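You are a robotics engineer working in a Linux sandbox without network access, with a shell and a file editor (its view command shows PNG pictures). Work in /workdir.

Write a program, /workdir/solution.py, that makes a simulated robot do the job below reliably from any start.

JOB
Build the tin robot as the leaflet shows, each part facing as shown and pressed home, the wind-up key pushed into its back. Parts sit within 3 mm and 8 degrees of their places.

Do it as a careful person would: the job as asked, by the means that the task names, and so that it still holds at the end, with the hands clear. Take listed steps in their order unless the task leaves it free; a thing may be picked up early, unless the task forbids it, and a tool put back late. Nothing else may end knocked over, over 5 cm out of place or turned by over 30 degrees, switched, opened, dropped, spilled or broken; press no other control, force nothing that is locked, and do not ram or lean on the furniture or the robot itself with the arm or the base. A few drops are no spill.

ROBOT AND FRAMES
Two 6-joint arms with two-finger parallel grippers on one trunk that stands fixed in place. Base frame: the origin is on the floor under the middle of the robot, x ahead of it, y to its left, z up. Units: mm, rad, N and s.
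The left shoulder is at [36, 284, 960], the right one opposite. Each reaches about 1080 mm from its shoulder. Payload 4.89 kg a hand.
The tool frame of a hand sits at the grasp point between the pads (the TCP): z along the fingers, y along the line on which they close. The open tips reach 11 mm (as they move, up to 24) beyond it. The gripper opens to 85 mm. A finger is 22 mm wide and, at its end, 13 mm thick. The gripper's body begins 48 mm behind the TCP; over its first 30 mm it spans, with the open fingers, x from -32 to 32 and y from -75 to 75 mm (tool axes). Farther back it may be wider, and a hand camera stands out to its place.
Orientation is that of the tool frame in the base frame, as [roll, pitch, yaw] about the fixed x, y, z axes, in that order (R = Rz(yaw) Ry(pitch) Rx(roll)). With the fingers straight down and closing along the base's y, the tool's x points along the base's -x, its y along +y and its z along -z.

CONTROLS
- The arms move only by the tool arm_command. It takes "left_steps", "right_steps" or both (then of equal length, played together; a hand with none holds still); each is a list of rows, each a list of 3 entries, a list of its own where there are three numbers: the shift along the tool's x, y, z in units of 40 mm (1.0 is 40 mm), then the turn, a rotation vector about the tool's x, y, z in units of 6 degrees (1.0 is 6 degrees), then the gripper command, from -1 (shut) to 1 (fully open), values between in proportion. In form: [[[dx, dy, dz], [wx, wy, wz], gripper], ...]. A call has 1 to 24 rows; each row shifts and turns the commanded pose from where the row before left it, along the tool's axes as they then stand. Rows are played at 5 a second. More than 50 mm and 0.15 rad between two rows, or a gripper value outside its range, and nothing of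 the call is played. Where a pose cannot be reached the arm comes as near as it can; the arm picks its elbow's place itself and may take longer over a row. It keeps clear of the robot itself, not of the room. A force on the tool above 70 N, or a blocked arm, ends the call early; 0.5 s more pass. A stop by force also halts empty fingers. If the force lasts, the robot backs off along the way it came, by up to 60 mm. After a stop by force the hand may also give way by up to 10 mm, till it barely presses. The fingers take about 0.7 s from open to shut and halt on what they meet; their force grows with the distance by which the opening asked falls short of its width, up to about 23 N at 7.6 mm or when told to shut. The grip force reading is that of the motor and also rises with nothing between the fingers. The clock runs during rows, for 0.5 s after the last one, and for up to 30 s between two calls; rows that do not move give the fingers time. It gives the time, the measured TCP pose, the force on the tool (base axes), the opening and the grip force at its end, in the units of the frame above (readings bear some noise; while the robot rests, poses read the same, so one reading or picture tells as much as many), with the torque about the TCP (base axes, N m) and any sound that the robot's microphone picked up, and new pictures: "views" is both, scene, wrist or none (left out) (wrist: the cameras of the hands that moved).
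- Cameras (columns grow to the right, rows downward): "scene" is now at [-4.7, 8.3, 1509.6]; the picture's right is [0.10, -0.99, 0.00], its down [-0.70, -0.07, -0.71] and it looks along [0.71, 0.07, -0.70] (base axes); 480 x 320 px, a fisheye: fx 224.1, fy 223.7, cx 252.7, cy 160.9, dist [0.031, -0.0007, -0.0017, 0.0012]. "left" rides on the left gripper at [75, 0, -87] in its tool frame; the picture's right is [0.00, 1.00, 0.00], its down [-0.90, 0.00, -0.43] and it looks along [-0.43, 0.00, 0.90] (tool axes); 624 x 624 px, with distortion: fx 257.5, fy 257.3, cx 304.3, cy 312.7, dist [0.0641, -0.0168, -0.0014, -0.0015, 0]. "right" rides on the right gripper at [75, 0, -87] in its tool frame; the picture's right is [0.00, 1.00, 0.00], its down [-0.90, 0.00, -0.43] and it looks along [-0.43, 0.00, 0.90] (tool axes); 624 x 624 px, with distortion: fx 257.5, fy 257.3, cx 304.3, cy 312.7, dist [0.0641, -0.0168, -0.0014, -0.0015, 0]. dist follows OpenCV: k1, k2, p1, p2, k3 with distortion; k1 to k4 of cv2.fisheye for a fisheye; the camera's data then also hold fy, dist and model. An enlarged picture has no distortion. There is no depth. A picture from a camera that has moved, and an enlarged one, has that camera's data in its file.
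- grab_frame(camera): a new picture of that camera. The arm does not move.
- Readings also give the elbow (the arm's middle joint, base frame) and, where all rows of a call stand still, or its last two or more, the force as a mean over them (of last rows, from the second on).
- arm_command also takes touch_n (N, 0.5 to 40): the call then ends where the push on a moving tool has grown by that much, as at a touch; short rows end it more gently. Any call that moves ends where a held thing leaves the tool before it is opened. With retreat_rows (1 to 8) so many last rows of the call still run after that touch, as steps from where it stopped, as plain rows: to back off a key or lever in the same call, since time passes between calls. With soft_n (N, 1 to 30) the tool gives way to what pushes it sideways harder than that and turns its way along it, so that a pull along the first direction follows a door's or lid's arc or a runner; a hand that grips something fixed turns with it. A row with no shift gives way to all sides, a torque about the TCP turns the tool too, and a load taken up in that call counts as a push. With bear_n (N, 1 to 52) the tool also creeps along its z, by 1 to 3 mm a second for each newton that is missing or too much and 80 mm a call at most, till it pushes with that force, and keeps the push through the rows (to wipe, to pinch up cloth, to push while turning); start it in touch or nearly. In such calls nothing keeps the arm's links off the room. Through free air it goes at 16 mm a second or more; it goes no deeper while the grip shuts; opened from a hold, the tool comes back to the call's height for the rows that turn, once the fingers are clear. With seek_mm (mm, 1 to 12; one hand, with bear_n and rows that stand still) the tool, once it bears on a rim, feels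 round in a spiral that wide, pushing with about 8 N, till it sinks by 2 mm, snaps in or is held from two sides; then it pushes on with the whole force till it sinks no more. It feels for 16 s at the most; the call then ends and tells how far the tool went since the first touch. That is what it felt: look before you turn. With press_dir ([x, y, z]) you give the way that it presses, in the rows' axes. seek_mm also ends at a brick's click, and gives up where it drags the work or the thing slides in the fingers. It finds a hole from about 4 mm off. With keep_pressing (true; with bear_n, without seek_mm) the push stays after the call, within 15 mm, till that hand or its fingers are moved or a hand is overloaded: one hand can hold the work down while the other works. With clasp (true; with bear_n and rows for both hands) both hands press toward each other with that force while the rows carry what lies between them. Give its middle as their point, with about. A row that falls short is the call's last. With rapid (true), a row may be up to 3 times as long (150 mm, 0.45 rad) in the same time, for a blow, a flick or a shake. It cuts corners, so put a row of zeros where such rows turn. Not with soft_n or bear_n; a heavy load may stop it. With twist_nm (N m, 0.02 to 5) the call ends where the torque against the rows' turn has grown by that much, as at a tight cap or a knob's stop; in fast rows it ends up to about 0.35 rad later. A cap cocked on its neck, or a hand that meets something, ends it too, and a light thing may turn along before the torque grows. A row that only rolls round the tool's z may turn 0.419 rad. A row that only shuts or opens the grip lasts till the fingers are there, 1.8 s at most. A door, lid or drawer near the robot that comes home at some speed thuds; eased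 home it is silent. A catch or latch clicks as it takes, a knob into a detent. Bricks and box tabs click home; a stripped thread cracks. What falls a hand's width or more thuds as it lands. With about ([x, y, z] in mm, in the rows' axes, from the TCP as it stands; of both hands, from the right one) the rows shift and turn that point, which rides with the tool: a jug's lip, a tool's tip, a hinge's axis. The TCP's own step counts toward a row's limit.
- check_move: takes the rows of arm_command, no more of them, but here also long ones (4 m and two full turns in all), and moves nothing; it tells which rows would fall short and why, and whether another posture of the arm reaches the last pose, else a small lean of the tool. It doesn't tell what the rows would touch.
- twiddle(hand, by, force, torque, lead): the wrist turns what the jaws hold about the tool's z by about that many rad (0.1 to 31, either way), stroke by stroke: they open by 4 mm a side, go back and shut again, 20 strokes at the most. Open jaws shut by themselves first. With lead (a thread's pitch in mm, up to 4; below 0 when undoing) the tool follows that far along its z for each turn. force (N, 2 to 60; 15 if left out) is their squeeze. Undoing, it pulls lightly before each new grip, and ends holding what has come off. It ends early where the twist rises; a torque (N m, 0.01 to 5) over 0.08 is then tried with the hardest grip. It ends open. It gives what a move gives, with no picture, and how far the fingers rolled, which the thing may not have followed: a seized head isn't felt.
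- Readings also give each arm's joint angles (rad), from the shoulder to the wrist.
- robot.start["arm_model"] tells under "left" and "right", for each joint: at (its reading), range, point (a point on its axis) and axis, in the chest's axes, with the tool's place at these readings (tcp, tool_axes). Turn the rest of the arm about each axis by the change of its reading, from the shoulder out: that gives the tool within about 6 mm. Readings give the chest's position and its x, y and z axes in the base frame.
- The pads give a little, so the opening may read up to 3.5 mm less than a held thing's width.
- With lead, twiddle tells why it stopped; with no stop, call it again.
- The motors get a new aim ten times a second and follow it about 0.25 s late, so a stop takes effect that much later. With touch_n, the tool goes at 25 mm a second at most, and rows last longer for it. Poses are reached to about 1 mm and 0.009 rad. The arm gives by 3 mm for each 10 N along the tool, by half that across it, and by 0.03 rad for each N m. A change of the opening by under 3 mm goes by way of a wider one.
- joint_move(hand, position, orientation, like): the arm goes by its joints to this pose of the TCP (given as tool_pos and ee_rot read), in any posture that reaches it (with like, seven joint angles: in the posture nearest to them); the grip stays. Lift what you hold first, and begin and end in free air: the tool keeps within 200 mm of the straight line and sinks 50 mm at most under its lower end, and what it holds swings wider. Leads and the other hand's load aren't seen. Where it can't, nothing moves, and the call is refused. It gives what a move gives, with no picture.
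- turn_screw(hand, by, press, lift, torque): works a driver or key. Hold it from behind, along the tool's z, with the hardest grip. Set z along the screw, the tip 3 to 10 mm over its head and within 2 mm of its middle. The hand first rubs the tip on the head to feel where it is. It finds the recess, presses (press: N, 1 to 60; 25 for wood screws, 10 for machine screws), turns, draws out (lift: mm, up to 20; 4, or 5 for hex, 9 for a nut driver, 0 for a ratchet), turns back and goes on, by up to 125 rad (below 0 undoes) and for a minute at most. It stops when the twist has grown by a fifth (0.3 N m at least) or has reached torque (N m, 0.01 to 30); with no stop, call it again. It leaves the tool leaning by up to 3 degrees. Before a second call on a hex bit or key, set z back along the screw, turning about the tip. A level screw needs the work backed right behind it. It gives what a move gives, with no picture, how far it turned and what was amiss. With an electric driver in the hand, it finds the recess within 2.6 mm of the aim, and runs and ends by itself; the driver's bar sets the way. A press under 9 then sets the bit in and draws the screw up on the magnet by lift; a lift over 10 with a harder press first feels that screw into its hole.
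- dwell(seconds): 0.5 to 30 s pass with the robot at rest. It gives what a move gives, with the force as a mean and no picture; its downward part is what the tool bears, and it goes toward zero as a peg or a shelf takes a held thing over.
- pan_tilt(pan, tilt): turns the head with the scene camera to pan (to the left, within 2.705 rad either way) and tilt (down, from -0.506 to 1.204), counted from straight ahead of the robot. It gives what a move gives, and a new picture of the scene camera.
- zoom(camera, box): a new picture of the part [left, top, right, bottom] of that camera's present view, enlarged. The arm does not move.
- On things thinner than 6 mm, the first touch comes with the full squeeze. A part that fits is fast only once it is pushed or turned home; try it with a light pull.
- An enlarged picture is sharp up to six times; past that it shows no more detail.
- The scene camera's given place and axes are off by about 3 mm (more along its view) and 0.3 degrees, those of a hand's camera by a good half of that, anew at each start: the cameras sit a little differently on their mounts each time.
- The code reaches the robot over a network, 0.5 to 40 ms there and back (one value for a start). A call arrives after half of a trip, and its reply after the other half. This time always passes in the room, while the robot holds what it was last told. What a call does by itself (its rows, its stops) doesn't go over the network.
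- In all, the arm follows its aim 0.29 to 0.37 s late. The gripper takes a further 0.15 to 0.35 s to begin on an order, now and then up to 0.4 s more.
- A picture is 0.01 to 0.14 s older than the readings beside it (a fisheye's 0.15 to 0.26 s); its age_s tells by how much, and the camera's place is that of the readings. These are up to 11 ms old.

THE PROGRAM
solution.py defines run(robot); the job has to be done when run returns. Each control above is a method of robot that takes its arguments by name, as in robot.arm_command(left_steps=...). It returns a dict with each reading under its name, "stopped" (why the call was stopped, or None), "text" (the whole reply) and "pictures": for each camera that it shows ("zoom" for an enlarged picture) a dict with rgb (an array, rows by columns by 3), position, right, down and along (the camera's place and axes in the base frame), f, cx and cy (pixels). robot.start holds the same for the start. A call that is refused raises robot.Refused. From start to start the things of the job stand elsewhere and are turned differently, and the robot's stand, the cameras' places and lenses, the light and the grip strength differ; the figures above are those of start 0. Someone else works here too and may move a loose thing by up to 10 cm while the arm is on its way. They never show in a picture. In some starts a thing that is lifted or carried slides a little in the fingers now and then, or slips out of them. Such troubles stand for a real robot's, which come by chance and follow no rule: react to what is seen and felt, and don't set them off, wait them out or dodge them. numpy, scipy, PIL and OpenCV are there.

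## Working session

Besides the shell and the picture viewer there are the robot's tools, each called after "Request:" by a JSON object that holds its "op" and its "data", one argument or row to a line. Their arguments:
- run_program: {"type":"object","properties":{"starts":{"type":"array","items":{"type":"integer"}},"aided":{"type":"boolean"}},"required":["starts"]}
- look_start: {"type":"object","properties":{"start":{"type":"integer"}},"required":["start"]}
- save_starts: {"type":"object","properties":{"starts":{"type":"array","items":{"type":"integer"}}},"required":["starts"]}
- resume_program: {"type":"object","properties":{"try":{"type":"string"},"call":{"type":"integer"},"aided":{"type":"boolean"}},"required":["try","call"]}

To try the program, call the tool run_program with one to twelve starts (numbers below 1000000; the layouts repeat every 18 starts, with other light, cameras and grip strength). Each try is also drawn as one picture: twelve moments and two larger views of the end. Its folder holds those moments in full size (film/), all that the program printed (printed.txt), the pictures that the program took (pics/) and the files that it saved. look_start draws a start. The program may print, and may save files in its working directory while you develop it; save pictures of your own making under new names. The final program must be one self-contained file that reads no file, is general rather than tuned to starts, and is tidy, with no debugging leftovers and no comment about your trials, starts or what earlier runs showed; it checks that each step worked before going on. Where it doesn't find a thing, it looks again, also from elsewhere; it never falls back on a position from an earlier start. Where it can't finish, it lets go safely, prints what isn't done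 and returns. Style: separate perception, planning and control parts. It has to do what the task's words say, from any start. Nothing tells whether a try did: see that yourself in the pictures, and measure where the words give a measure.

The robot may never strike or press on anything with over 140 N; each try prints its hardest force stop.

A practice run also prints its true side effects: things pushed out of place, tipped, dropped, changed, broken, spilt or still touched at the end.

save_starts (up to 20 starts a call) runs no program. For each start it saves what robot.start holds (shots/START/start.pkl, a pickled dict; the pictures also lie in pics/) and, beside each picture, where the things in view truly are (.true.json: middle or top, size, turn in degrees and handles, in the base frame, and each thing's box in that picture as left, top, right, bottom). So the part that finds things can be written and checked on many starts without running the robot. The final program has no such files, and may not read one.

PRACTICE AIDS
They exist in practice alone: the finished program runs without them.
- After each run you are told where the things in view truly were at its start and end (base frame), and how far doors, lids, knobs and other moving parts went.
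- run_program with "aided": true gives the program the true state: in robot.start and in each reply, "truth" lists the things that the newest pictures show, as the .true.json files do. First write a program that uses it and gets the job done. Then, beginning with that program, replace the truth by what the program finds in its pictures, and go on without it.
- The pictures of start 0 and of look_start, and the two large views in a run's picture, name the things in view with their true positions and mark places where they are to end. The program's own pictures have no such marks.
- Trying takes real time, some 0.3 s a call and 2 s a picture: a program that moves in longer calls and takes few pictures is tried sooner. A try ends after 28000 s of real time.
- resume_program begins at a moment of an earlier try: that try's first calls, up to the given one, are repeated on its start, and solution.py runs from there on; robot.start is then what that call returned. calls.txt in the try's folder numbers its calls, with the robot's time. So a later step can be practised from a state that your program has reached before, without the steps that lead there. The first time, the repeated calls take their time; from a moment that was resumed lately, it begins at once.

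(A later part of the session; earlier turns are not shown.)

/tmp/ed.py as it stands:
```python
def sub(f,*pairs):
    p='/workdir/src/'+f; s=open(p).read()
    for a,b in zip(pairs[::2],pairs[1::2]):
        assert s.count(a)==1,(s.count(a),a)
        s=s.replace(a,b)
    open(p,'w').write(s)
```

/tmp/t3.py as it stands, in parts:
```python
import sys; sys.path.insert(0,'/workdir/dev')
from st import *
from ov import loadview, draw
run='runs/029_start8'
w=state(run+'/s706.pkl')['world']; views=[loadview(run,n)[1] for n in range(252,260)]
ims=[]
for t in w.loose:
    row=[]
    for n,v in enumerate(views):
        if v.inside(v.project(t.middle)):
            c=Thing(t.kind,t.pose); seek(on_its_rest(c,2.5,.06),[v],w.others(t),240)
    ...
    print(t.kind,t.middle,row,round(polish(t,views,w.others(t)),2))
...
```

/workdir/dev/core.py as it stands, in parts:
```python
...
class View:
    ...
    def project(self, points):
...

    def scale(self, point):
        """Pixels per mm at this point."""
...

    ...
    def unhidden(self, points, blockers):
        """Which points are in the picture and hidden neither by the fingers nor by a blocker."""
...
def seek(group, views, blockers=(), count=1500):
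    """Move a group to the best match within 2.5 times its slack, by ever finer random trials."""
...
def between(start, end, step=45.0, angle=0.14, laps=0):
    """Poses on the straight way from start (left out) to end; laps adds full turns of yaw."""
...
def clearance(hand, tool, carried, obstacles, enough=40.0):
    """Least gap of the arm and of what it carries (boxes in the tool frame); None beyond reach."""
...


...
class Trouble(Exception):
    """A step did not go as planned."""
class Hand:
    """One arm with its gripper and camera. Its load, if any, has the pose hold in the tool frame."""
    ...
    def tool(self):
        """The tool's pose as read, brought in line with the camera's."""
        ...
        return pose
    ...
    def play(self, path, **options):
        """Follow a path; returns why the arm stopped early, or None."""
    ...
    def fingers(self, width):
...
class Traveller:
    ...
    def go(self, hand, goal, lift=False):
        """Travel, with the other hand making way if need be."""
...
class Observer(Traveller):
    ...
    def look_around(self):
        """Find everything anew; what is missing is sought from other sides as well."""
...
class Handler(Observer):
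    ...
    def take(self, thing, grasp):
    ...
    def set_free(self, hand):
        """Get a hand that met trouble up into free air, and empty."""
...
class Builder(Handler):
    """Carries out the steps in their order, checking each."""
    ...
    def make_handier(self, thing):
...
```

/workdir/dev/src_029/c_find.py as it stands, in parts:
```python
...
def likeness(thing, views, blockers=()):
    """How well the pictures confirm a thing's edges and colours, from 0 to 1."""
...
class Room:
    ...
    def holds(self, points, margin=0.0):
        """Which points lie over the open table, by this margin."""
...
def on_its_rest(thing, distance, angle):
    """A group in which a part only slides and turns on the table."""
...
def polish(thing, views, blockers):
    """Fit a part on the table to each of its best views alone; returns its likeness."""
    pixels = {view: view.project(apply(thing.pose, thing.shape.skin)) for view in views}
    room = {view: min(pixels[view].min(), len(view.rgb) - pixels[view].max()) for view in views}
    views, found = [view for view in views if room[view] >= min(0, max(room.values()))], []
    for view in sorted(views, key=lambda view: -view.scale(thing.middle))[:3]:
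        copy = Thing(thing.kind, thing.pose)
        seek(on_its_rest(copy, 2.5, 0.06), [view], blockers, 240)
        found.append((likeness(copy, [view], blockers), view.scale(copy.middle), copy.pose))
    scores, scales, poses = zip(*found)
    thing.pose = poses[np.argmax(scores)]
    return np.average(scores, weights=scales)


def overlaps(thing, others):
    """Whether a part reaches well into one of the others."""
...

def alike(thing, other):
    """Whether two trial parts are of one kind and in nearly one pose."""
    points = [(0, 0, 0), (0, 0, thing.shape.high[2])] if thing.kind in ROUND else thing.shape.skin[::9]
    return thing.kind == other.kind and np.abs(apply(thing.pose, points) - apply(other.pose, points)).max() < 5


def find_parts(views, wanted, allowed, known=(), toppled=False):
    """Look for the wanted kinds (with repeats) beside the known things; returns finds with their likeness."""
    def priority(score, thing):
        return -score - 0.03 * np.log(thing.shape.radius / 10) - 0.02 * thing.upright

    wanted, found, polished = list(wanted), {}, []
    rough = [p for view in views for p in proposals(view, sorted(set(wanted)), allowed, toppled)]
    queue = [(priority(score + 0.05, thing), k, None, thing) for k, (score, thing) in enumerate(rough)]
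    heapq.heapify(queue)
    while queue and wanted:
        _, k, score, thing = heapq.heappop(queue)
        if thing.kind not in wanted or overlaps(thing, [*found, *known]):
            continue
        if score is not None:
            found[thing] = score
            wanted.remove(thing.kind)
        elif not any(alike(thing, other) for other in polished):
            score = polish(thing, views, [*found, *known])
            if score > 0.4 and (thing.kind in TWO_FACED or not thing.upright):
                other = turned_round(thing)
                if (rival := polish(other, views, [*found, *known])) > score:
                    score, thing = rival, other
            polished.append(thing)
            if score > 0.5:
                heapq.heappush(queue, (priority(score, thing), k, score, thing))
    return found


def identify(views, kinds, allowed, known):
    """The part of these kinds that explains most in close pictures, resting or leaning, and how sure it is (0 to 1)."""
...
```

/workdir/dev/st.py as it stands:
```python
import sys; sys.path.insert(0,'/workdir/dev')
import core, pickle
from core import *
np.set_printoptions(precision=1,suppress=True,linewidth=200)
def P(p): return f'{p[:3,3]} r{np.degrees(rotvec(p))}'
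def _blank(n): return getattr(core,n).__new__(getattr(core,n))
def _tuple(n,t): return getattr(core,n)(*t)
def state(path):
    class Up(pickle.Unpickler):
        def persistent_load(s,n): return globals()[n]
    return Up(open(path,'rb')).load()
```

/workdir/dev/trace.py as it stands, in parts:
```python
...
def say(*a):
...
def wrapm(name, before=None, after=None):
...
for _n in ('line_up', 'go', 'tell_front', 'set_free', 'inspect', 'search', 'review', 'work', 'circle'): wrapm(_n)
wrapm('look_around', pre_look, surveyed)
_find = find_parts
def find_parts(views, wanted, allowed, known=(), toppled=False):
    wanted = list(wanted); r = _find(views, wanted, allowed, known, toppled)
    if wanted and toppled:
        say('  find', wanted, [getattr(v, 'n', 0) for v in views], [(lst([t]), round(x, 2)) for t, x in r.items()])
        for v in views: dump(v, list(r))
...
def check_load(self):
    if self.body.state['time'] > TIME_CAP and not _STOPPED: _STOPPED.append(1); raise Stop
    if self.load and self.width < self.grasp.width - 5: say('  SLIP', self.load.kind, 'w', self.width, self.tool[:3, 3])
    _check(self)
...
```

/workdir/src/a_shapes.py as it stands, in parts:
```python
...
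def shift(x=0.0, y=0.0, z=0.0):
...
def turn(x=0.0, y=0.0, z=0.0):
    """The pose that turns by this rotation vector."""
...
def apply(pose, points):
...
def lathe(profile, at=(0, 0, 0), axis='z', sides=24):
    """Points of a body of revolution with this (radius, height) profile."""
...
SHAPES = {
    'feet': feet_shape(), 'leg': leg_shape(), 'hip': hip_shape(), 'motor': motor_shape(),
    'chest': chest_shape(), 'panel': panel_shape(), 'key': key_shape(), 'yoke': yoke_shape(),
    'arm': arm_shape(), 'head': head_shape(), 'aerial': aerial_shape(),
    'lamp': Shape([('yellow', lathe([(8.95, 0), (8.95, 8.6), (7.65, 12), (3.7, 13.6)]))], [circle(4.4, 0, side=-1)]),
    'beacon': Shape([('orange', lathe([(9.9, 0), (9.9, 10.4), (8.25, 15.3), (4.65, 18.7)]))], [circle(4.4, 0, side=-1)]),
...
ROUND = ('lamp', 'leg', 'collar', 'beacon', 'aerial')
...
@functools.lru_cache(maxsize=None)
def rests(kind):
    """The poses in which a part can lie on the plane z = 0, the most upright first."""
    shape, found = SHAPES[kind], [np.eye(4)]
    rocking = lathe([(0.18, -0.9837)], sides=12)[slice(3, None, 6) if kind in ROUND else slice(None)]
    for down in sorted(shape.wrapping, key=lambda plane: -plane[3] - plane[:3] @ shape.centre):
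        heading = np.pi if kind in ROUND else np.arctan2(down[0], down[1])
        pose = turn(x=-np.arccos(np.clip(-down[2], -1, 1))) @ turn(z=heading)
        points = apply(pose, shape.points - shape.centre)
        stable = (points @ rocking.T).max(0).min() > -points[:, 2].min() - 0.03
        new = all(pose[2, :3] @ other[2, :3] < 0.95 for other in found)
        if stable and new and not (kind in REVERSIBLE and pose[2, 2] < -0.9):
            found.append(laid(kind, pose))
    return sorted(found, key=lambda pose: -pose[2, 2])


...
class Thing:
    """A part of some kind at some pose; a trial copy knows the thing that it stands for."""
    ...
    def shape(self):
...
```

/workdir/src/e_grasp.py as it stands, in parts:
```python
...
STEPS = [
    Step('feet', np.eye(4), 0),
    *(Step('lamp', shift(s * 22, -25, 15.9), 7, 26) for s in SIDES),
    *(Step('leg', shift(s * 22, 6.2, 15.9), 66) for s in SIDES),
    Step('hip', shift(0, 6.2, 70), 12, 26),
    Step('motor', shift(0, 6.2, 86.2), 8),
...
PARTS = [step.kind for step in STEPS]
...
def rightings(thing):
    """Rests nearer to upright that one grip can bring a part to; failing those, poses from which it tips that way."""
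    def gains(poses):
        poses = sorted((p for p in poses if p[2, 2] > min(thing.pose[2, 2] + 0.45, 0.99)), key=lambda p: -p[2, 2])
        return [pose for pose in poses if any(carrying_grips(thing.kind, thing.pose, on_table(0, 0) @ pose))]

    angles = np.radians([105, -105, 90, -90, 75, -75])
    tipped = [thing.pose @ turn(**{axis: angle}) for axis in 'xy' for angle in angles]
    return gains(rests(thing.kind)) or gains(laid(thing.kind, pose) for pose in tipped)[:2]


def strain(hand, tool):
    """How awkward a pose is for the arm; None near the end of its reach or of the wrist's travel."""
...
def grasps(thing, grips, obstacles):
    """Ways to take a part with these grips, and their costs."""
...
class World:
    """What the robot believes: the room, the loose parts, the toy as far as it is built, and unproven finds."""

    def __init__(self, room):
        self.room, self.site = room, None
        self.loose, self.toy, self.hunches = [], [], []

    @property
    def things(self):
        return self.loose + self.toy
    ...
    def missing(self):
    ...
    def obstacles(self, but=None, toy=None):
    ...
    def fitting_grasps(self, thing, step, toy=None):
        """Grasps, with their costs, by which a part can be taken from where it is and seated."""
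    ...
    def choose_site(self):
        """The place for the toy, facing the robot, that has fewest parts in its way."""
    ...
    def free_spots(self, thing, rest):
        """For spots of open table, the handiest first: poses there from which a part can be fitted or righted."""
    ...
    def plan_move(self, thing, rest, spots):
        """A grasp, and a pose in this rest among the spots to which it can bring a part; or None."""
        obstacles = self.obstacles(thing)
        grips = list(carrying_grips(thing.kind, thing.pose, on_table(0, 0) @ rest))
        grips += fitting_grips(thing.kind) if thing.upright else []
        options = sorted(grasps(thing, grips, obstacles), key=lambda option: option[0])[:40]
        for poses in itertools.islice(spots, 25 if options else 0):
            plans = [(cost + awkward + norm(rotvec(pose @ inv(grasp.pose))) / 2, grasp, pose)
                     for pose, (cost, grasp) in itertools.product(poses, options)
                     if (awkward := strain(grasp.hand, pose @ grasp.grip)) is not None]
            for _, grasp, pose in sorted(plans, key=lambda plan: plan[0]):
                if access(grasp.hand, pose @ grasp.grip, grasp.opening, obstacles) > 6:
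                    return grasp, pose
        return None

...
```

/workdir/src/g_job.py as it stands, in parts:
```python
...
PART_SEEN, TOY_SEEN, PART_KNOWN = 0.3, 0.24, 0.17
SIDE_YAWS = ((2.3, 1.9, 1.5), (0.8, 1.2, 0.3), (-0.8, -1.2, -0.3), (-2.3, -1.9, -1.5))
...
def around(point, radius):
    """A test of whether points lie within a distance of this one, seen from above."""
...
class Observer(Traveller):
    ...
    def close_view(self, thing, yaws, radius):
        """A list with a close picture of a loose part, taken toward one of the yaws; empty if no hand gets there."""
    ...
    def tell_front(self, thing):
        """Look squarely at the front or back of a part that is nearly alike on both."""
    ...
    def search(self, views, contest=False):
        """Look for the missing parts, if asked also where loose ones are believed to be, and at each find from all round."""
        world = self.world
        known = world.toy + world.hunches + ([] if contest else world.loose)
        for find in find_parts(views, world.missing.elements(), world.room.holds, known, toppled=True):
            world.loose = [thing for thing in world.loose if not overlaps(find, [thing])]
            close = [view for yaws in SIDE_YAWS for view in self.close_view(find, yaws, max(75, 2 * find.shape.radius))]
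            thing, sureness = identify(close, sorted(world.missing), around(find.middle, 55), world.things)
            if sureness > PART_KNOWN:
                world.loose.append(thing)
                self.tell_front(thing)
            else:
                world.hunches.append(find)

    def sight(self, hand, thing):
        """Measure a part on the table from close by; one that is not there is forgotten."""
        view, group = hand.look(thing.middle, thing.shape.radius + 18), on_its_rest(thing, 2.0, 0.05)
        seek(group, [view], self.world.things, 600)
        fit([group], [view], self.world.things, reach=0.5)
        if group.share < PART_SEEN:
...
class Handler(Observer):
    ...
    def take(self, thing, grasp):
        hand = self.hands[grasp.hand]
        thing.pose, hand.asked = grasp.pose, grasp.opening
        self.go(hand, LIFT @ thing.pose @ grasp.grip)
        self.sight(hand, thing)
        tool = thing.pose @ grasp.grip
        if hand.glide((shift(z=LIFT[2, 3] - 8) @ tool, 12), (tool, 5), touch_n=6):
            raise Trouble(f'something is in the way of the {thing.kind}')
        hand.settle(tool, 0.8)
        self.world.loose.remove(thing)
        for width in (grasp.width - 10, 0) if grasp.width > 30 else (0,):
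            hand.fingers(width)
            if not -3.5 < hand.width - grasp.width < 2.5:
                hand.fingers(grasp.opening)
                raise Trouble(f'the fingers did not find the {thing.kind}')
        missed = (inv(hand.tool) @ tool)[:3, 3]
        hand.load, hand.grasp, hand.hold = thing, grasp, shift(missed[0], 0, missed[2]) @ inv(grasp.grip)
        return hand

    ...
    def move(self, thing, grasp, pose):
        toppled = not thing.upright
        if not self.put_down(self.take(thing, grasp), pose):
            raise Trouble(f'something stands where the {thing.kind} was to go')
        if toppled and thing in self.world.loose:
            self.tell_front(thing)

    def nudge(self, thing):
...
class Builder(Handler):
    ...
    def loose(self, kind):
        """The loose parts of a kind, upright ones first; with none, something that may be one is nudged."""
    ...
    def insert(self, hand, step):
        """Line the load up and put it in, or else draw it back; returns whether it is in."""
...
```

```bash
cd /workdir; cat > /tmp/e3.py <<'EOF'
import sys; sys.path.insert(0,'/workdir/dev')
from ed import sub
sub('c_find.py','''    pixels = {view: view.project(apply(thing.pose, thing.shape.skin)) for view in views}
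    room = {view: min(pixels[view].min(), len(view.rgb) - pixels[view].max()) for view in views}
    views, found = [view for view in views if room[view] >= min(0, max(room.values()))], []
    for view in sorted(views, key=lambda view: -view.scale(thing.middle))[:3]:
        copy = Thing(thing.kind, thing.pose)
        seek(on_its_rest(copy, 2.5, 0.06), [view], blockers, 240)
        found.append((likeness(copy, [view], blockers), view.scale(copy.middle), copy.pose))
    scores, scales, poses = zip(*found)
    thing.pose = poses[np.argmax(scores)]
    return np.average(scores, weights=scales)
''','''    skin, found = apply(thing.pose, thing.shape.skin[::9]), []
    worth = {view: view.scale(thing.middle) * view.unhidden(skin, blockers).mean() ** 4 + 1e-6 for view in views}
    for view in sorted(views, key=worth.get)[-3:]:
        if worth[view] >= max(worth.values()) / 4:
            copy = Thing(thing.kind, thing.pose)
            seek(on_its_rest(copy, 2.5, 0.06), [view], blockers, 240)
            found.append((likeness(copy, [view], blockers), worth[view], copy.pose))
    scores, weights, poses = zip(*found)
    thing.pose = poses[np.argmax(scores)]
    return np.average(scores, weights=weights)
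''')
sub('c_find.py','''            if score > 0.5:
                heapq''','''            if score > 0.5 and lies_within(thing, allowed):
                heapq''')
sub('c_find.py','''def alike(thing, other):''','''def lies_within(thing, allowed):
    """Whether most of a part is where allowed(points) holds."""
    return allowed(apply(thing.pose, thing.shape.skin[::9])).mean() > 0.7


def alike(thing, other):''')
sub('g_job.py','''        for find in find_parts(views, world.missing.elements(), world.room.holds, known, toppled=True):
            world.loose = [thing for thing in world.loose if not overlaps(find, [thing])]
            close = [view for yaws in SIDE_YAWS for view in self.close_view(find, yaws, max(75, 2 * find.shape.radius))]
            thing, sureness = identify(close, sorted(world.missing), around(find.middle, 55), world.things)
            if sureness > PART_KNOWN:
                world.loose.append(thing)
                self.tell_front(thing)
            else:
                world.hunches.append(find)
''','''        for find in find_parts(views, world.missing.elements(), world.room.holds, known, toppled=True):
            self.examine(find)

    def examine(self, find):
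        """Make out from all round what lies where a part seems to be, and how it lies."""
        world = self.world
        world.loose = [thing for thing in world.loose if not overlaps(find, [thing])]
        close = [view for yaws in SIDE_YAWS for view in self.close_view(find, yaws, max(75, 2 * find.shape.radius))]
        thing, sureness = identify(close, sorted(world.missing), around(find.middle, 55), world.things)
        if sureness > PART_KNOWN and lies_within(thing, world.room.holds):
            world.loose.append(thing)
            self.tell_front(thing)
        else:
            world.hunches.append(find)
''')
sub('g_job.py','''"""Look for the missing parts, if asked also where loose ones are believed to be, and at each find from all round."""''','''"""Look for the missing parts, if asked also where loose ones are believed to be."""''')
sub('g_job.py','''        if toppled and thing in self.world.loose:
            self.tell_front(thing)
''','''        if toppled and thing.upright and thing in self.world.loose:
            self.examine(thing)
''')
sub('g_job.py','''                hand.fingers(grasp.opening)
                raise Trouble(f'the fingers did not find''','''                hand.fingers(grasp.opening)
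                self.world.misses.append(grasp.grip)
                raise Trouble(f'the fingers did not find''')
sub('e_grasp.py','''    """What the robot believes: the room, the loose parts, the toy as far as it is built, and unproven finds."""''','''    """What the robot believes: the room, the loose parts, the toy so far, unproven finds, and grips that missed."""''')
sub('e_grasp.py','''        self.loose, self.toy, self.hunches = [], [], []''','''        self.loose, self.toy, self.hunches, self.misses = [], [], [], []''')
sub('e_grasp.py','''        options = sorted(grasps(thing, grips, obstacles), key=lambda option: option[0])[:40]
''','''        grips = [(cost + 4 * sum(np.allclose(grip, miss, atol=0.1) for miss in self.misses), grip, width)
                 for cost, grip, width in grips]
        options = sorted(grasps(thing, grips, obstacles), key=lambda option: option[0])[:40]
''')
EOF
python3 /tmp/e3.py; ./build.sh; python3 /tmp/t3.py; cat dev/t_survey.py
```

```text
collar [628.3 -58.6 744.5] ['259:0.85 s1.6 vis0.79'] 0.85
arm [922.5 401.7 752. ] ['252:0.71 s1.0 vis0.99', '254:0.81 s1.5 vis1.00', '258:0.73 s1.0 vis0.99'] 0.76
aerial [906.4 -52.  758.6] ['257:0.78 s1.6 vis0.85', '258:0.64 s1.0 vis0.72', '259:0.72 s1.0 vis0.89'] 0.76
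head [837.2 -51.6 761.4] ['257:0.79 s1.9 vis0.90', '258:0.01 s1.1 vis0.03', '259:0.76 s1.1 vis1.00'] 0.78
aerial [707.9 239.3 746. ] ['252:0.74 s1.3 vis1.00', '258:0.83 s1.3 vis0.96'] 0.78
beacon [ 977.7 -102.4  749.4] ['253:0.83 s0.9 vis0.76', '257:0.91 s1.4 vis0.74', '258:0.74 s0.9 vis0.76', '259:0.78 s0.9 vis0.77'] 0.85
"""Detector on the 18 layouts; with a seed, under changed exposure, cast, blur and grain."""
import sys; sys.path.insert(0,"/workdir/dev")
from tr import *
import core
from ov import loadview
def vary(V,seed):
    R=np.random.default_rng(seed); out=[]; P={}
    for c in HANDS:
        med=np.median([np.median(v.rgb[...,0]) for v in V if v.camera==c])
        P[c]=((R.choice([R.uniform(110,200),R.uniform(235,290)])/med if med<245 else 1)*R.uniform(0.94,1.06,3),R.uniform(0.01,1.2),R.uniform(0,4))
    for v in V:
        g,b,n=P[v.camera]; rgb=(cv2.GaussianBlur(v.rgb*g,(0,0),b)+cv2.GaussianBlur(R.normal(size=v.rgb.shape),(0,0),1)*3*n).clip(0,255).astype(np.uint8); G=v.given
        out.append(View(dict(rgb=rgb,cx=v.centre[0],cy=v.centre[1],position=G[:3,3],right=G[:3,0],down=G[:3,1],along=G[:3,2],f=v.given_focal),v.camera,np.zeros(7),v.hands))
    return out,' '.join(f'{P[c][0][0]:.2f}' for c in HANDS)
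for s in eval(sys.argv[1]):
    if isinstance(s,str): V=[loadview('/workdir/runs/'+s,n)[1] for n in range(8)]; [v.correct(np.zeros(7)) for v in V]; s=int(s.split('start')[1])
    else: V=tiles(s)
    T=true_things(s); tag=''
    if len(sys.argv)>2: V,tag=vary(V,int(sys.argv[2])*100+s)
    t0=time.process_time(); R=Room(V); F=find_parts(V,PARTS,R.holds); out=[]
    for f,sc in F.items():
        ts=[t for t in T if t.kind==f.kind]; d=min([norm(t.middle-f.middle) for t in ts]+[999])
        if d>8:
            near=min(T,key=lambda t:norm(t.middle-f.middle))
            if len(ts)==PARTS.count(f.kind) or norm((near.middle-f.middle)[:2])<25: out.append(f'BAD {f.kind} {sc:.2f} {f.middle[:2].round()} near {near.kind} {norm(near.middle-f.middle):.0f}')
            elif sc<0.65: out.append(f'?{f.kind} {sc:.2f}')
        elif f.kind not in ROUND:
            t=min(ts,key=lambda t:norm(t.middle-f.middle)); a=np.degrees(wrap(yaw_of(f.pose)-yaw_of(t.pose),np.pi if f.kind in ('motor',*BADGES) else 2*np.pi))
            if abs(a)>6: out.append(f'YAW {f.kind} {a:.0f} {sc:.2f}')
    miss=list(PARTS); [miss.remove(f.kind) for f in F]
    print(s,tag,f'{time.process_time()-t0:.0f}s front {R.front:.0f} leaflet {R.leaflet[:2,3].round()} miss',miss,'weak',[(f.kind,round(float(F[f]),2)) for f in sorted(F,key=F.get)[:2]],out,flush=True)
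```

```bash
cd /workdir; (python3 dev/t_survey.py "range(9)" > /tmp/s1.txt 2>&1 &) ; python3 dev/t_survey.py "range(9,18)" > /tmp/s2.txt 2>&1; sleep 8; cat /tmp/s1.txt /tmp/s2.txt | cut -c1-220
```

```text
0  14s front 634 leaflet [1030.    0.] miss [] weak [('motor', 0.65), ('leg', 0.69)] []
1  12s front 542 leaflet [982.   0.] miss [] weak [('leg', 0.55), ('leg', 0.6)] []
2  11s front 634 leaflet [1085. -126.] miss [] weak [('leg', 0.64), ('leg', 0.66)] []
3  11s front 634 leaflet [1056.   42.] miss [] weak [('collar', 0.6), ('yoke', 0.63)] []
4  11s front 583 leaflet [1024.  -21.] miss [] weak [('yoke', 0.69), ('motor', 0.7)] []
5  12s front 586 leaflet [1026.  -21.] miss [] weak [('lamp', 0.63), ('leg', 0.63)] []
6  10s front 586 leaflet [959.  42.] miss [] weak [('leg', 0.61), ('leg', 0.62)] []
7  9s front 543 leaflet [1001.  -63.] miss [] weak [('leg', 0.65), ('motor', 0.67)] []
8  13s front 583 leaflet [1037.  -42.] miss [] weak [('leg', 0.65), ('leg', 0.69)] []
9  13s front 583 leaflet [1030.  147.] miss [] weak [('yoke', 0.66), ('leg', 0.66)] []
10  11s front 586 leaflet [1029. -105.] miss [] weak [('leg', 0.66), ('leg', 0.67)] []
11  14s front 633 leaflet [1070.   42.] miss [] weak [('leg', 0.65), ('leg', 0.67)] []
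12  11s front 586 leaflet [1033.  -63.] miss [] weak [('leg', 0.69), ('yoke', 0.72)] []
13  12s front 586 leaflet [1025.   84.] miss [] weak [('feet', 0.63), ('yoke', 0.64)] []
14  13s front 585 leaflet [1010.  126.] miss [] weak [('leg', 0.62), ('leg', 0.64)] []
15  9s front 543 leaflet [961.  21.] miss [] weak [('leg', 0.66), ('leg', 0.7)] []
16  13s front 583 leaflet [1047.  -84.] miss [] weak [('motor', 0.62), ('feet', 0.66)] []
17  12s front 583 leaflet [1040.   21.] miss [] weak [('collar', 0.52), ('leg', 0.7)] []
```

```bash
cd /workdir; (timeout 560 python3 dev/standup.py feet hip motor chest panel key leg > /tmp/s1.txt 2>&1 &) ; timeout 560 python3 dev/standup.py yoke arm head aerial lamp beacon collar > /tmp/s2.txt 2>&1; sleep 1; cat /tmp/s1.txt /tmp/s2.txt | cut -c1-220
```

```text
feet 1 [-0.98, -0.0, -0.21] ['0', '0', '0', '0', '10']
feet 2 [0.98, -0.0, -0.21] ['0', '0', '0', '0', '20']
feet 3 [0.0, -0.93, -0.38] ['0', '30', '0', '0', 'X']
feet 4 [-0.71, 0.52, -0.48] ['X', 'X', 'X', 'X', 'X']
feet 5 [0.71, 0.52, -0.48] ['X', 'X', 'X', 'X', 'X']
feet 6 [-0.0, 0.86, -0.51] ['0', '0', '0', '0', 'X']
hip 1 [0.0, -1.0, 0.0] ['0', '0', '0', '0', '10']
hip 2 [0.0, 1.0, 0.0] ['0', '0', '0', '0', '20']
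hip 3 [1.0, -0.0, 0.0] ['0', '0', '0', '0', '30']
hip 4 [-1.0, -0.0, 0.0] ['0', '0', '0', '0', '40']
hip 5 [0.0, -0.0, -1.0] ['30', '30', '30', '30', '40']
motor 1 [-0.0, 1.0, 0.0] ['0', '0', '0', '0', '10']
motor 2 [0.0, -1.0, 0.0] ['0', '0', '0', '0', '20']
motor 3 [-1.0, -0.0, 0.0] ['0', '0', '0', '0', '30']
motor 4 [1.0, -0.0, 0.0] ['0', '0', '0', '0', '40']
motor 5 [0.0, -0.16, -0.99] ['10', '20', '20', '10', '30']
motor 6 [-0.0, 0.16, -0.99] ['10', '10', '10', '10', '40']
chest 1 [0.0, -1.0, 0.0] ['0', '0', '0', '0', '10']
chest 2 [-0.0, 1.0, 0.0] ['0', '0', '0', '0', '20']
chest 3 [1.0, -0.0, 0.0] ['0', '0', '0', '0', '30']
chest 4 [-1.0, -0.0, 0.0] ['0', '0', '0', '0', '40']
chest 5 [0.0, 0.0, -1.0] ['10', '20', '20', '10', '10']
panel 1 [0.0, -1.0, 0.0] ['0', '0', '0', '0', '10']
panel 2 [-0.0, 1.0, -0.02] ['0', '0', '0', '0', '20']
panel 3 [0.0, 0.0, -1.0] ['10', '20', '20', '10', '310']
key 1 [0.96, 0.28, 0.0] ['X', 'X', 'X', 'X', 'X']
key 2 [-0.96, 0.28, 0.0] ['X', 'X', 'X', 'X', 'X']
key 3 [0.0, -1.0, 0.0] ['0', '0', '0', '0', '30']
leg 1 [-0.0, 1.0, 0.0] ['0', '0', '0', '0', '10']
yoke 1 [0.0, 0.9, 0.45] ['0', '0', '0', '0', '10']
yoke 2 [0.0, -0.9, 0.43] ['0', '0', '0', '0', '20']
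yoke 3 [0.0, -0.72, -0.69] ['20', '20', '20', '20', 'X']
yoke 4 [0.0, 0.71, -0.7] ['10', '10', '10', '10', 'X']
yoke 5 [0.52, -0.0, -0.85] ['00', '00', '00', '00', '500']
yoke 6 [-0.52, -0.0, -0.85] ['00', '00', '00', '00', '600']
yoke 7 [0.0, 0.0, -1.0] ['50', '50', '60', '50', '50']
arm 1 [0.93, -0.01, 0.37] ['0', '0', '0', '0', '10']
arm 2 [-0.93, -0.01, 0.37] ['0', '0', '0', '0', '20']
arm 3 [1.0, -0.04, 0.0] ['0', '0', '0', '0', '30']
arm 4 [-1.0, -0.04, 0.0] ['0', '0', '0', '0', '40']
arm 5 [0.0, -1.0, 0.0] ['0', '0', '0', '0', '50']
arm 6 [0.0, 0.24, -0.97] ['50', '650', '650', '50', '650']
head 1 [-0.0, 1.0, 0.08] ['0', '0', '0', '0', '10']
head 2 [0.0, -1.0, 0.0] ['0', '0', '0', '0', '20']
head 3 [1.0, -0.0, 0.0] ['0', '0', '0', '0', '30']
head 4 [-1.0, -0.0, 0.0] ['0', '0', '0', '0', '40']
head 5 [0.0, 0.44, -0.9] ['10', '10', '10', '10', '510']
head 6 [0.0, -0.44, -0.9] ['20', '20', '20', '20', '620']
head 7 [0.0, -0.0, -1.0] ['10', '20', '20', '10', '40']
aerial 1 [-0.0, 1.0, 0.0] ['0', '0', '0', '0', '10']
lamp 1 [-0.0, 1.0, 0.0] ['0', '0', '0', '0', '10']
lamp 2 [-0.0, 0.94, -0.35] ['00', '00', '00', '00', '200']
lamp 3 [-0.0, 0.0, -1.0] ['10', '10', '10', '10', '10']
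beacon 1 [-0.0, 1.0, 0.0] ['0', '0', '0', '0', '10']
beacon 2 [-0.0, 0.95, -0.32] ['00', '00', '00', '00', '200']
beacon 3 [-0.0, 0.69, -0.72] ['10', '10', '10', '10', '10']
beacon 4 [-0.0, 0.0, -1.0] ['10', '10', '10', '10', '10']
collar 1 [-0.0, 1.0, 0.0] ['0', '0', '0', '0', '10']
```

```bash
cd /workdir; cat > /tmp/t4.py <<'EOF'
import sys; sys.path.insert(0,'/workdir/dev')
from st import *
for k,s in SHAPES.items():
    out=[]
    for i,r in enumerate(rests(k)):
        pts=apply(r,s.points)-apply(r,s.centre); h=-pts[:,2].min(); worst=9
        for az in (np.arange(24)*np.pi/12 if k not in ROUND else (np.pi/2,-np.pi/2)):
            a=np.arange(0,1.2,0.01); d=np.c_[np.sin(a)*np.cos(az),np.sin(a)*np.sin(az),-np.cos(a)]
            H=(pts@d.T).max(0); j=np.argmax(H<h-0.03) if (H<h-0.03).any() else len(a)
            worst=min(worst,a[H[:max(j,1)].argmax()])
        out.append(f'{i}:{worst:.2f}')
    print(k,out)
EOF
python3 /tmp/t4.py; grep -h "put hip\|put yoke\|put panel\|put lamp\|put arm\|put head\|put chest\|put motor\|put beacon" runs/02[89]*/trace.txt | grep "up\[\|tilt [1-9]" | cut -c1-100
```

```text
feet ['0:1.19', '1:0.43', '2:0.43', '3:0.64', '4:0.00', '5:0.00', '6:0.79']
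leg ['0:0.51', '1:1.06']
hip ['0:1.19', '1:0.14', '2:0.13', '3:0.10', '4:0.10', '5:1.19']
motor ['0:0.56', '1:0.96', '2:0.96', '3:0.61', '4:0.61', '5:0.40', '6:0.40']
chest ['0:0.66', '1:0.86', '2:0.91', '3:0.59', '4:0.59', '5:0.64']
panel ['0:0.28', '1:1.19', '2:1.19', '3:0.28']
key ['0:1.19', '1:0.13', '2:0.13', '3:0.09']
yoke ['0:0.58', '1:0.53', '2:0.54', '3:0.45', '4:0.45', '5:0.33', '6:0.33', '7:0.14']
arm ['0:0.79', '1:0.18', '2:0.18', '3:0.74', '4:0.74', '5:0.35', '6:0.87']
head ['0:0.83', '1:0.67', '2:0.73', '3:0.56', '4:0.56', '5:0.38', '6:0.33', '7:0.12']
aerial ['0:0.52', '1:1.05']
lamp ['0:0.97', '1:0.60', '2:0.10', '3:0.92']
beacon ['0:0.88', '1:0.69', '2:0.10', '3:0.10', '4:0.42']
collar ['0:1.19', '1:0.31']
[383 c185]   put lamp 890.0,-30.0,-0 up[-0.  1.  0.] tilt 45
[429 c211]   put lamp 770.0,300.0,62 up[ 0.  1. -0.] tilt 0
[487 c240]   put lamp 770.0,450.0,0 tilt 53
[598 c314]   put hip 800.0,180.0,-101 up[ 0. -0. -1.] tilt 0
[625 c325]   put hip 770.0,210.0,124 up[1.  0.  0.3] tilt 45
[852 c442]   put motor 770.0,210.0,0 tilt 45
[905 c467]   put chest 740.0,210.0,-90 up[ 0. -1.  0.] tilt 45
[960 c496]   put chest 740.0,210.0,135 tilt 45
[1006 c521]   put chest 740.0,210.0,149 up[ 0. -1. -0.] tilt 0
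[1028 c530]   put chest 740.0,210.0,-90 tilt 52
[633 c251]   put lamp 710.0,-240.0,42 up[-0.  1. -0.] tilt 0
[657 c260]   put lamp 710.0,-300.0,-90 tilt 15
[710 c286]   put lamp 710.0,-240.0,45 tilt 30
[664 c256]   put lamp 740.0,-330.0,90 tilt 15
[1330 c530]   put chest 770.0,300.0,45 tilt 53
[1493 c598]   put panel 740.0,-360.0,-135 tilt 53
[1666 c678]   put yoke 770.0,300.0,90 tilt 30
[2129 c818]   put arm 740.0,-150.0,14 up[-1. -0. -0.] tilt 2
[2153 c828]   put arm 740.0,-150.0,135 tilt 53
[2463 c942]   put head 770.0,-150.0,-45 tilt 45
[2531 c975]   put beacon 770.0,-150.0,-90 tilt 15
```

```bash
cd /workdir; cat > /tmp/e4.py <<'EOF'
import sys; sys.path.insert(0,'/workdir/dev')
from ed import sub
sub('a_shapes.py','''def rests(kind):
    """The poses in which a part can lie on the plane z = 0, the most upright first."""
    shape, found = SHAPES[kind], [np.eye(4)]
    rocking = lathe([(0.18, -0.9837)], sides=12)''','''def rests(kind, rocked=0.18):
    """The poses in which a part lies on the plane z = 0 even if rocked by about half this angle, the most upright first."""
    shape, found = SHAPES[kind], [np.eye(4)]
    rocking = lathe([(np.sin(rocked), -np.cos(rocked))], sides=12)''')
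sub('e_grasp.py','''    """Rests nearer to upright that''','''    """Firm rests nearer to upright that''')
sub('e_grasp.py','''gains(rests(thing.kind)) or''','''gains(rests(thing.kind, 0.4)) or''')
EOF
python3 /tmp/e4.py; ./build.sh; timeout 500 python3 dev/standup.py hip arm | cut -c1-200; python3 - <<'EOF'
import sys; sys.path.insert(0,'/workdir/dev')
from st import *
for k in SHAPES: print(k,len(rests(k)),len(rests(k,.4)))
EOF
```

```text
hip 1 [0.0, -1.0, 0.0] ['0', '0', '0', '0', '10']
hip 2 [0.0, 1.0, 0.0] ['0', '0', '0', '0', '20']
hip 3 [1.0, -0.0, 0.0] ['0', '0', '0', '0', '30']
hip 4 [-1.0, -0.0, 0.0] ['0', '0', '0', '0', '40']
hip 5 [0.0, -0.0, -1.0] ['40', '30', '30', '30', '40']
arm 1 [0.93, -0.01, 0.37] ['0', '0', '0', '0', '10']
arm 2 [-0.93, -0.01, 0.37] ['0', '0', '0', '0', '20']
arm 3 [1.0, -0.04, 0.0] ['0', '0', '0', '0', '10']
arm 4 [-1.0, -0.04, 0.0] ['0', '0', '0', '0', '20']
arm 5 [0.0, -1.0, 0.0] ['0', '0', '0', '0', '50']
arm 6 [0.0, 0.24, -0.97] ['50', '650', '650', '50', '650']
feet 7 5
leg 2 2
hip 6 2
motor 7 7
chest 6 6
panel 4 4
key 4 1
yoke 8 7
arm 7 9
head 8 7
aerial 2 2
lamp 4 3
beacon 5 4
collar 2 2
```

```bash
cd /workdir; cat > /tmp/e4.py <<'EOF'
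import sys; sys.path.insert(0,'/workdir/dev')
from ed import sub
sub('a_shapes.py','''def rests(kind, rocked=0.18):
    """The poses in which a part lies on the plane z = 0 even if rocked by about half this angle, the most upright first."""
    shape, found = SHAPES[kind], [np.eye(4)]
    rocking = lathe([(np.sin(rocked), -np.cos(rocked))], sides=12)''','''def rests(kind, firm=False):
    """The poses in which a part can lie on the plane z = 0, or only those hard to upset; the most upright first."""
    shape, found = SHAPES[kind], [np.eye(4)]
    rocking = lathe([(np.sin(angle), -np.cos(angle)) for angle in (0.18, 0.4)[:1 + firm]], sides=12)''')
sub('e_grasp.py','''rests(thing.kind, 0.4)''','''rests(thing.kind, firm=True)''')
EOF
python3 /tmp/e4.py; ./build.sh; python3 - <<'EOF'
import sys; sys.path.insert(0,'/workdir/dev')
from st import *
print([(k,len(rests(k)),len(rests(k,True))) for k in SHAPES])
EOF
cat > dev/droptest.py <<'EOF'
# targeted recovery test: KINDS are dropped in turn from HEIGHT with a random lean, then made ready again
import random as _rnd
_R = _rnd.Random(SEED)
def _drop(self, kind):
    w = self.world; step = STEPS[PARTS.index(kind)]
    for _ in range(5):
        parts = self.loose(kind)
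        opts = [(c, t, g) for t in parts for c, g in w.fitting_grasps(t, step)]
        if opts and all(t.upright for t in parts): break
        self.make_handier(parts[-1])
    else: raise Trouble('not ready')
    return opts
def _work(self, mistrust):
    if self.world:
        for hand in self.hands.values(): self.set_free(hand)
    self.look_around(); w = self.world
    if w.site is None: w.choose_site()
    while KINDS:
        kind = KINDS[0]; opts = _drop(self, kind); say('READY', kind)
        if self._dropped:
            KINDS.pop(0); self._dropped = False; self._n += 1; continue
        _, t, g = min(opts, key=lambda o: o[0]); hand = self.take(t, g)
        pose = next(w.free_spots(t, np.eye(4)))[0]; tool = shift(*pose[:2, 3] - hand.tool[:2, 3], 82 + _R.uniform(0, HEIGHT)) @ hand.tool
        self.go(hand, tool, True)
        for _ in range(30):
            lean = tool @ turn(**{_R.choice('xy'): _R.choice((-1, 1)) * _R.uniform(0.5, 1.1)})
            if strain(hand.name, lean) is not None and clearance(hand.name, lean, hand.carried, w.obstacles()) > 15: break
        hand.play(between(hand.tool, lean)); hand.load = None; hand.fingers(hand.width + 25); say('DROPPED', kind)
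        hand.play(between(hand.tool, tool)); self._dropped = True; self.look_around()
Builder.work = _work; Builder._dropped = False; Builder._n = 0
Builder.built = property(lambda s: s._n)
EOF
sed -i "s/if self.load and self.width < self.grasp.width - 5: say('  SLIP'/if self.load and self.width < self.grasp.width - 5: say('  SLIP'/" dev/trace.py
cat >> /tmp/patch.py <<'EOF'
EOF
python3 - <<'EOF'
p='/workdir/dev/trace.py'; s=open(p).read()
s=s.replace("wrapm('look_around', pre_look, surveyed)","""wrapm('look_around', pre_look, surveyed)
_fingers = Hand.fingers
def fingers(self, width):
    _fingers(self, width)
    if _TAG[0] == 'take' and width < 1: say('   shut', self.width)
Hand.fingers = fingers""")
open(p,'w').write(s)
EOF
./build.sh dev "SEED=1" "HEIGHT=40" "KINDS=['aerial','aerial','panel','aerial','key','panel','hip','collar','lamp','leg']" "TIME_CAP=1700" dev/droptest.py; cp -r src dev/src_030
```

```text
[('feet', 7, 5), ('leg', 2, 2), ('hip', 6, 2), ('motor', 7, 7), ('chest', 6, 6), ('panel', 4, 4), ('key', 4, 1), ('yoke', 8, 7), ('arm', 7, 7), ('head', 8, 7), ('aerial', 2, 2), ('lamp', 4, 3), ('beacon', 5, 4), ('collar', 2, 2)]
```

Request:
{"op": "run_program", "data": {
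  "starts": [8]
}}

```text
start 8: the program ran to its end; ended at 1710 s after 740 calls; force stops 0; side effects: none; picture: runs/030_start8/film.png
truly, at the start (base frame, mm): robot foot unit middle [929.0, 41.0, 781.0], turned -88.0 degrees; ribbed leg middle [711.0, 199.0, 767.0], turned 32.0 degrees; ribbed leg middle [755.0, 23.0, 767.0], turned -31.0 degrees; clockwork motor middle [671.0, -347.0, 762.0], turned 36.0 degrees; dial panel middle [886.0, -356.0, 761.0], turned 106.0 degrees; wind-up key middle [709.0, -92.0, 747.0], turned 179.0 degrees; neck collar middle [629.0, -58.0, 744.0], turned 79.0 degrees; toe lamp middle [732.0, -217.0, 747.0], turned 65.0 degrees; toe lamp middle [727.0, -160.0, 747.0], turned 176.0 degrees; hip block middle [633.0, 222.0, 752.0], turned 84.0 degrees; chest shell middle [782.0, 285.0, 771.0], turned 8.0 degrees; shoulder yoke middle [878.0, 255.0, 765.0], turned 100.0 degrees; claw arm middle [922.0, 402.0, 752.0], turned -84.0 degrees; claw arm middle [785.0, -173.0, 752.0], turned 175.0 degrees; robot head middle [837.0, -51.0, 761.0], turned 34.0 degrees; head beacon middle [855.0, -268.0, 749.0], turned 63.0 degrees
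truly, at the end (base frame, mm): robot foot unit middle [929.0, 41.0, 781.0], turned -88.0 degrees; ribbed leg middle [688.0, 207.0, 754.0], turned -124.0 degrees; ribbed leg middle [755.0, 23.0, 767.0], turned -31.0 degrees; clockwork motor middle [671.0, -347.0, 762.0], turned 36.0 degrees; dial panel middle [740.0, -448.0, 761.0], turned -180.0 degrees; wind-up key middle [637.0, 392.0, 747.0], turned 25.0 degrees; neck collar middle [627.0, -118.0, 744.0], turned 57.0 degrees; toe lamp middle [732.0, -217.0, 747.0], turned 65.0 degrees; toe lamp middle [710.0, -149.0, 747.0], turned 15.0 degrees; hip block middle [801.0, 450.0, 752.0], turned -45.0 degrees; chest shell middle [782.0, 285.0, 771.0], turned 8.0 degrees; shoulder yoke middle [878.0, 255.0, 765.0], turned 100.0 degrees; claw arm middle [922.0, 402.0, 752.0], turned -84.0 degrees; claw arm middle [785.0, -173.0, 752.0], turned 175.0 degrees; robot head middle [837.0, -51.0, 761.0], turned 34.0 degrees; head beacon middle [855.0, -268.0, 749.0], turned 63.0 degrees
Trouble: the left hand has no free way.
Trouble: the panel slipped.
Trouble: the panel slipped.
Trouble: the hip slipped.
Trouble: the lamp is not where it should be.
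Not fitted: key, yoke, arm, arm, collar, head, beacon, aerial, aerial.
Fitted, but not known to be home: nothing.
parts 0 time 1710.2 calls 740 cpu 377
```

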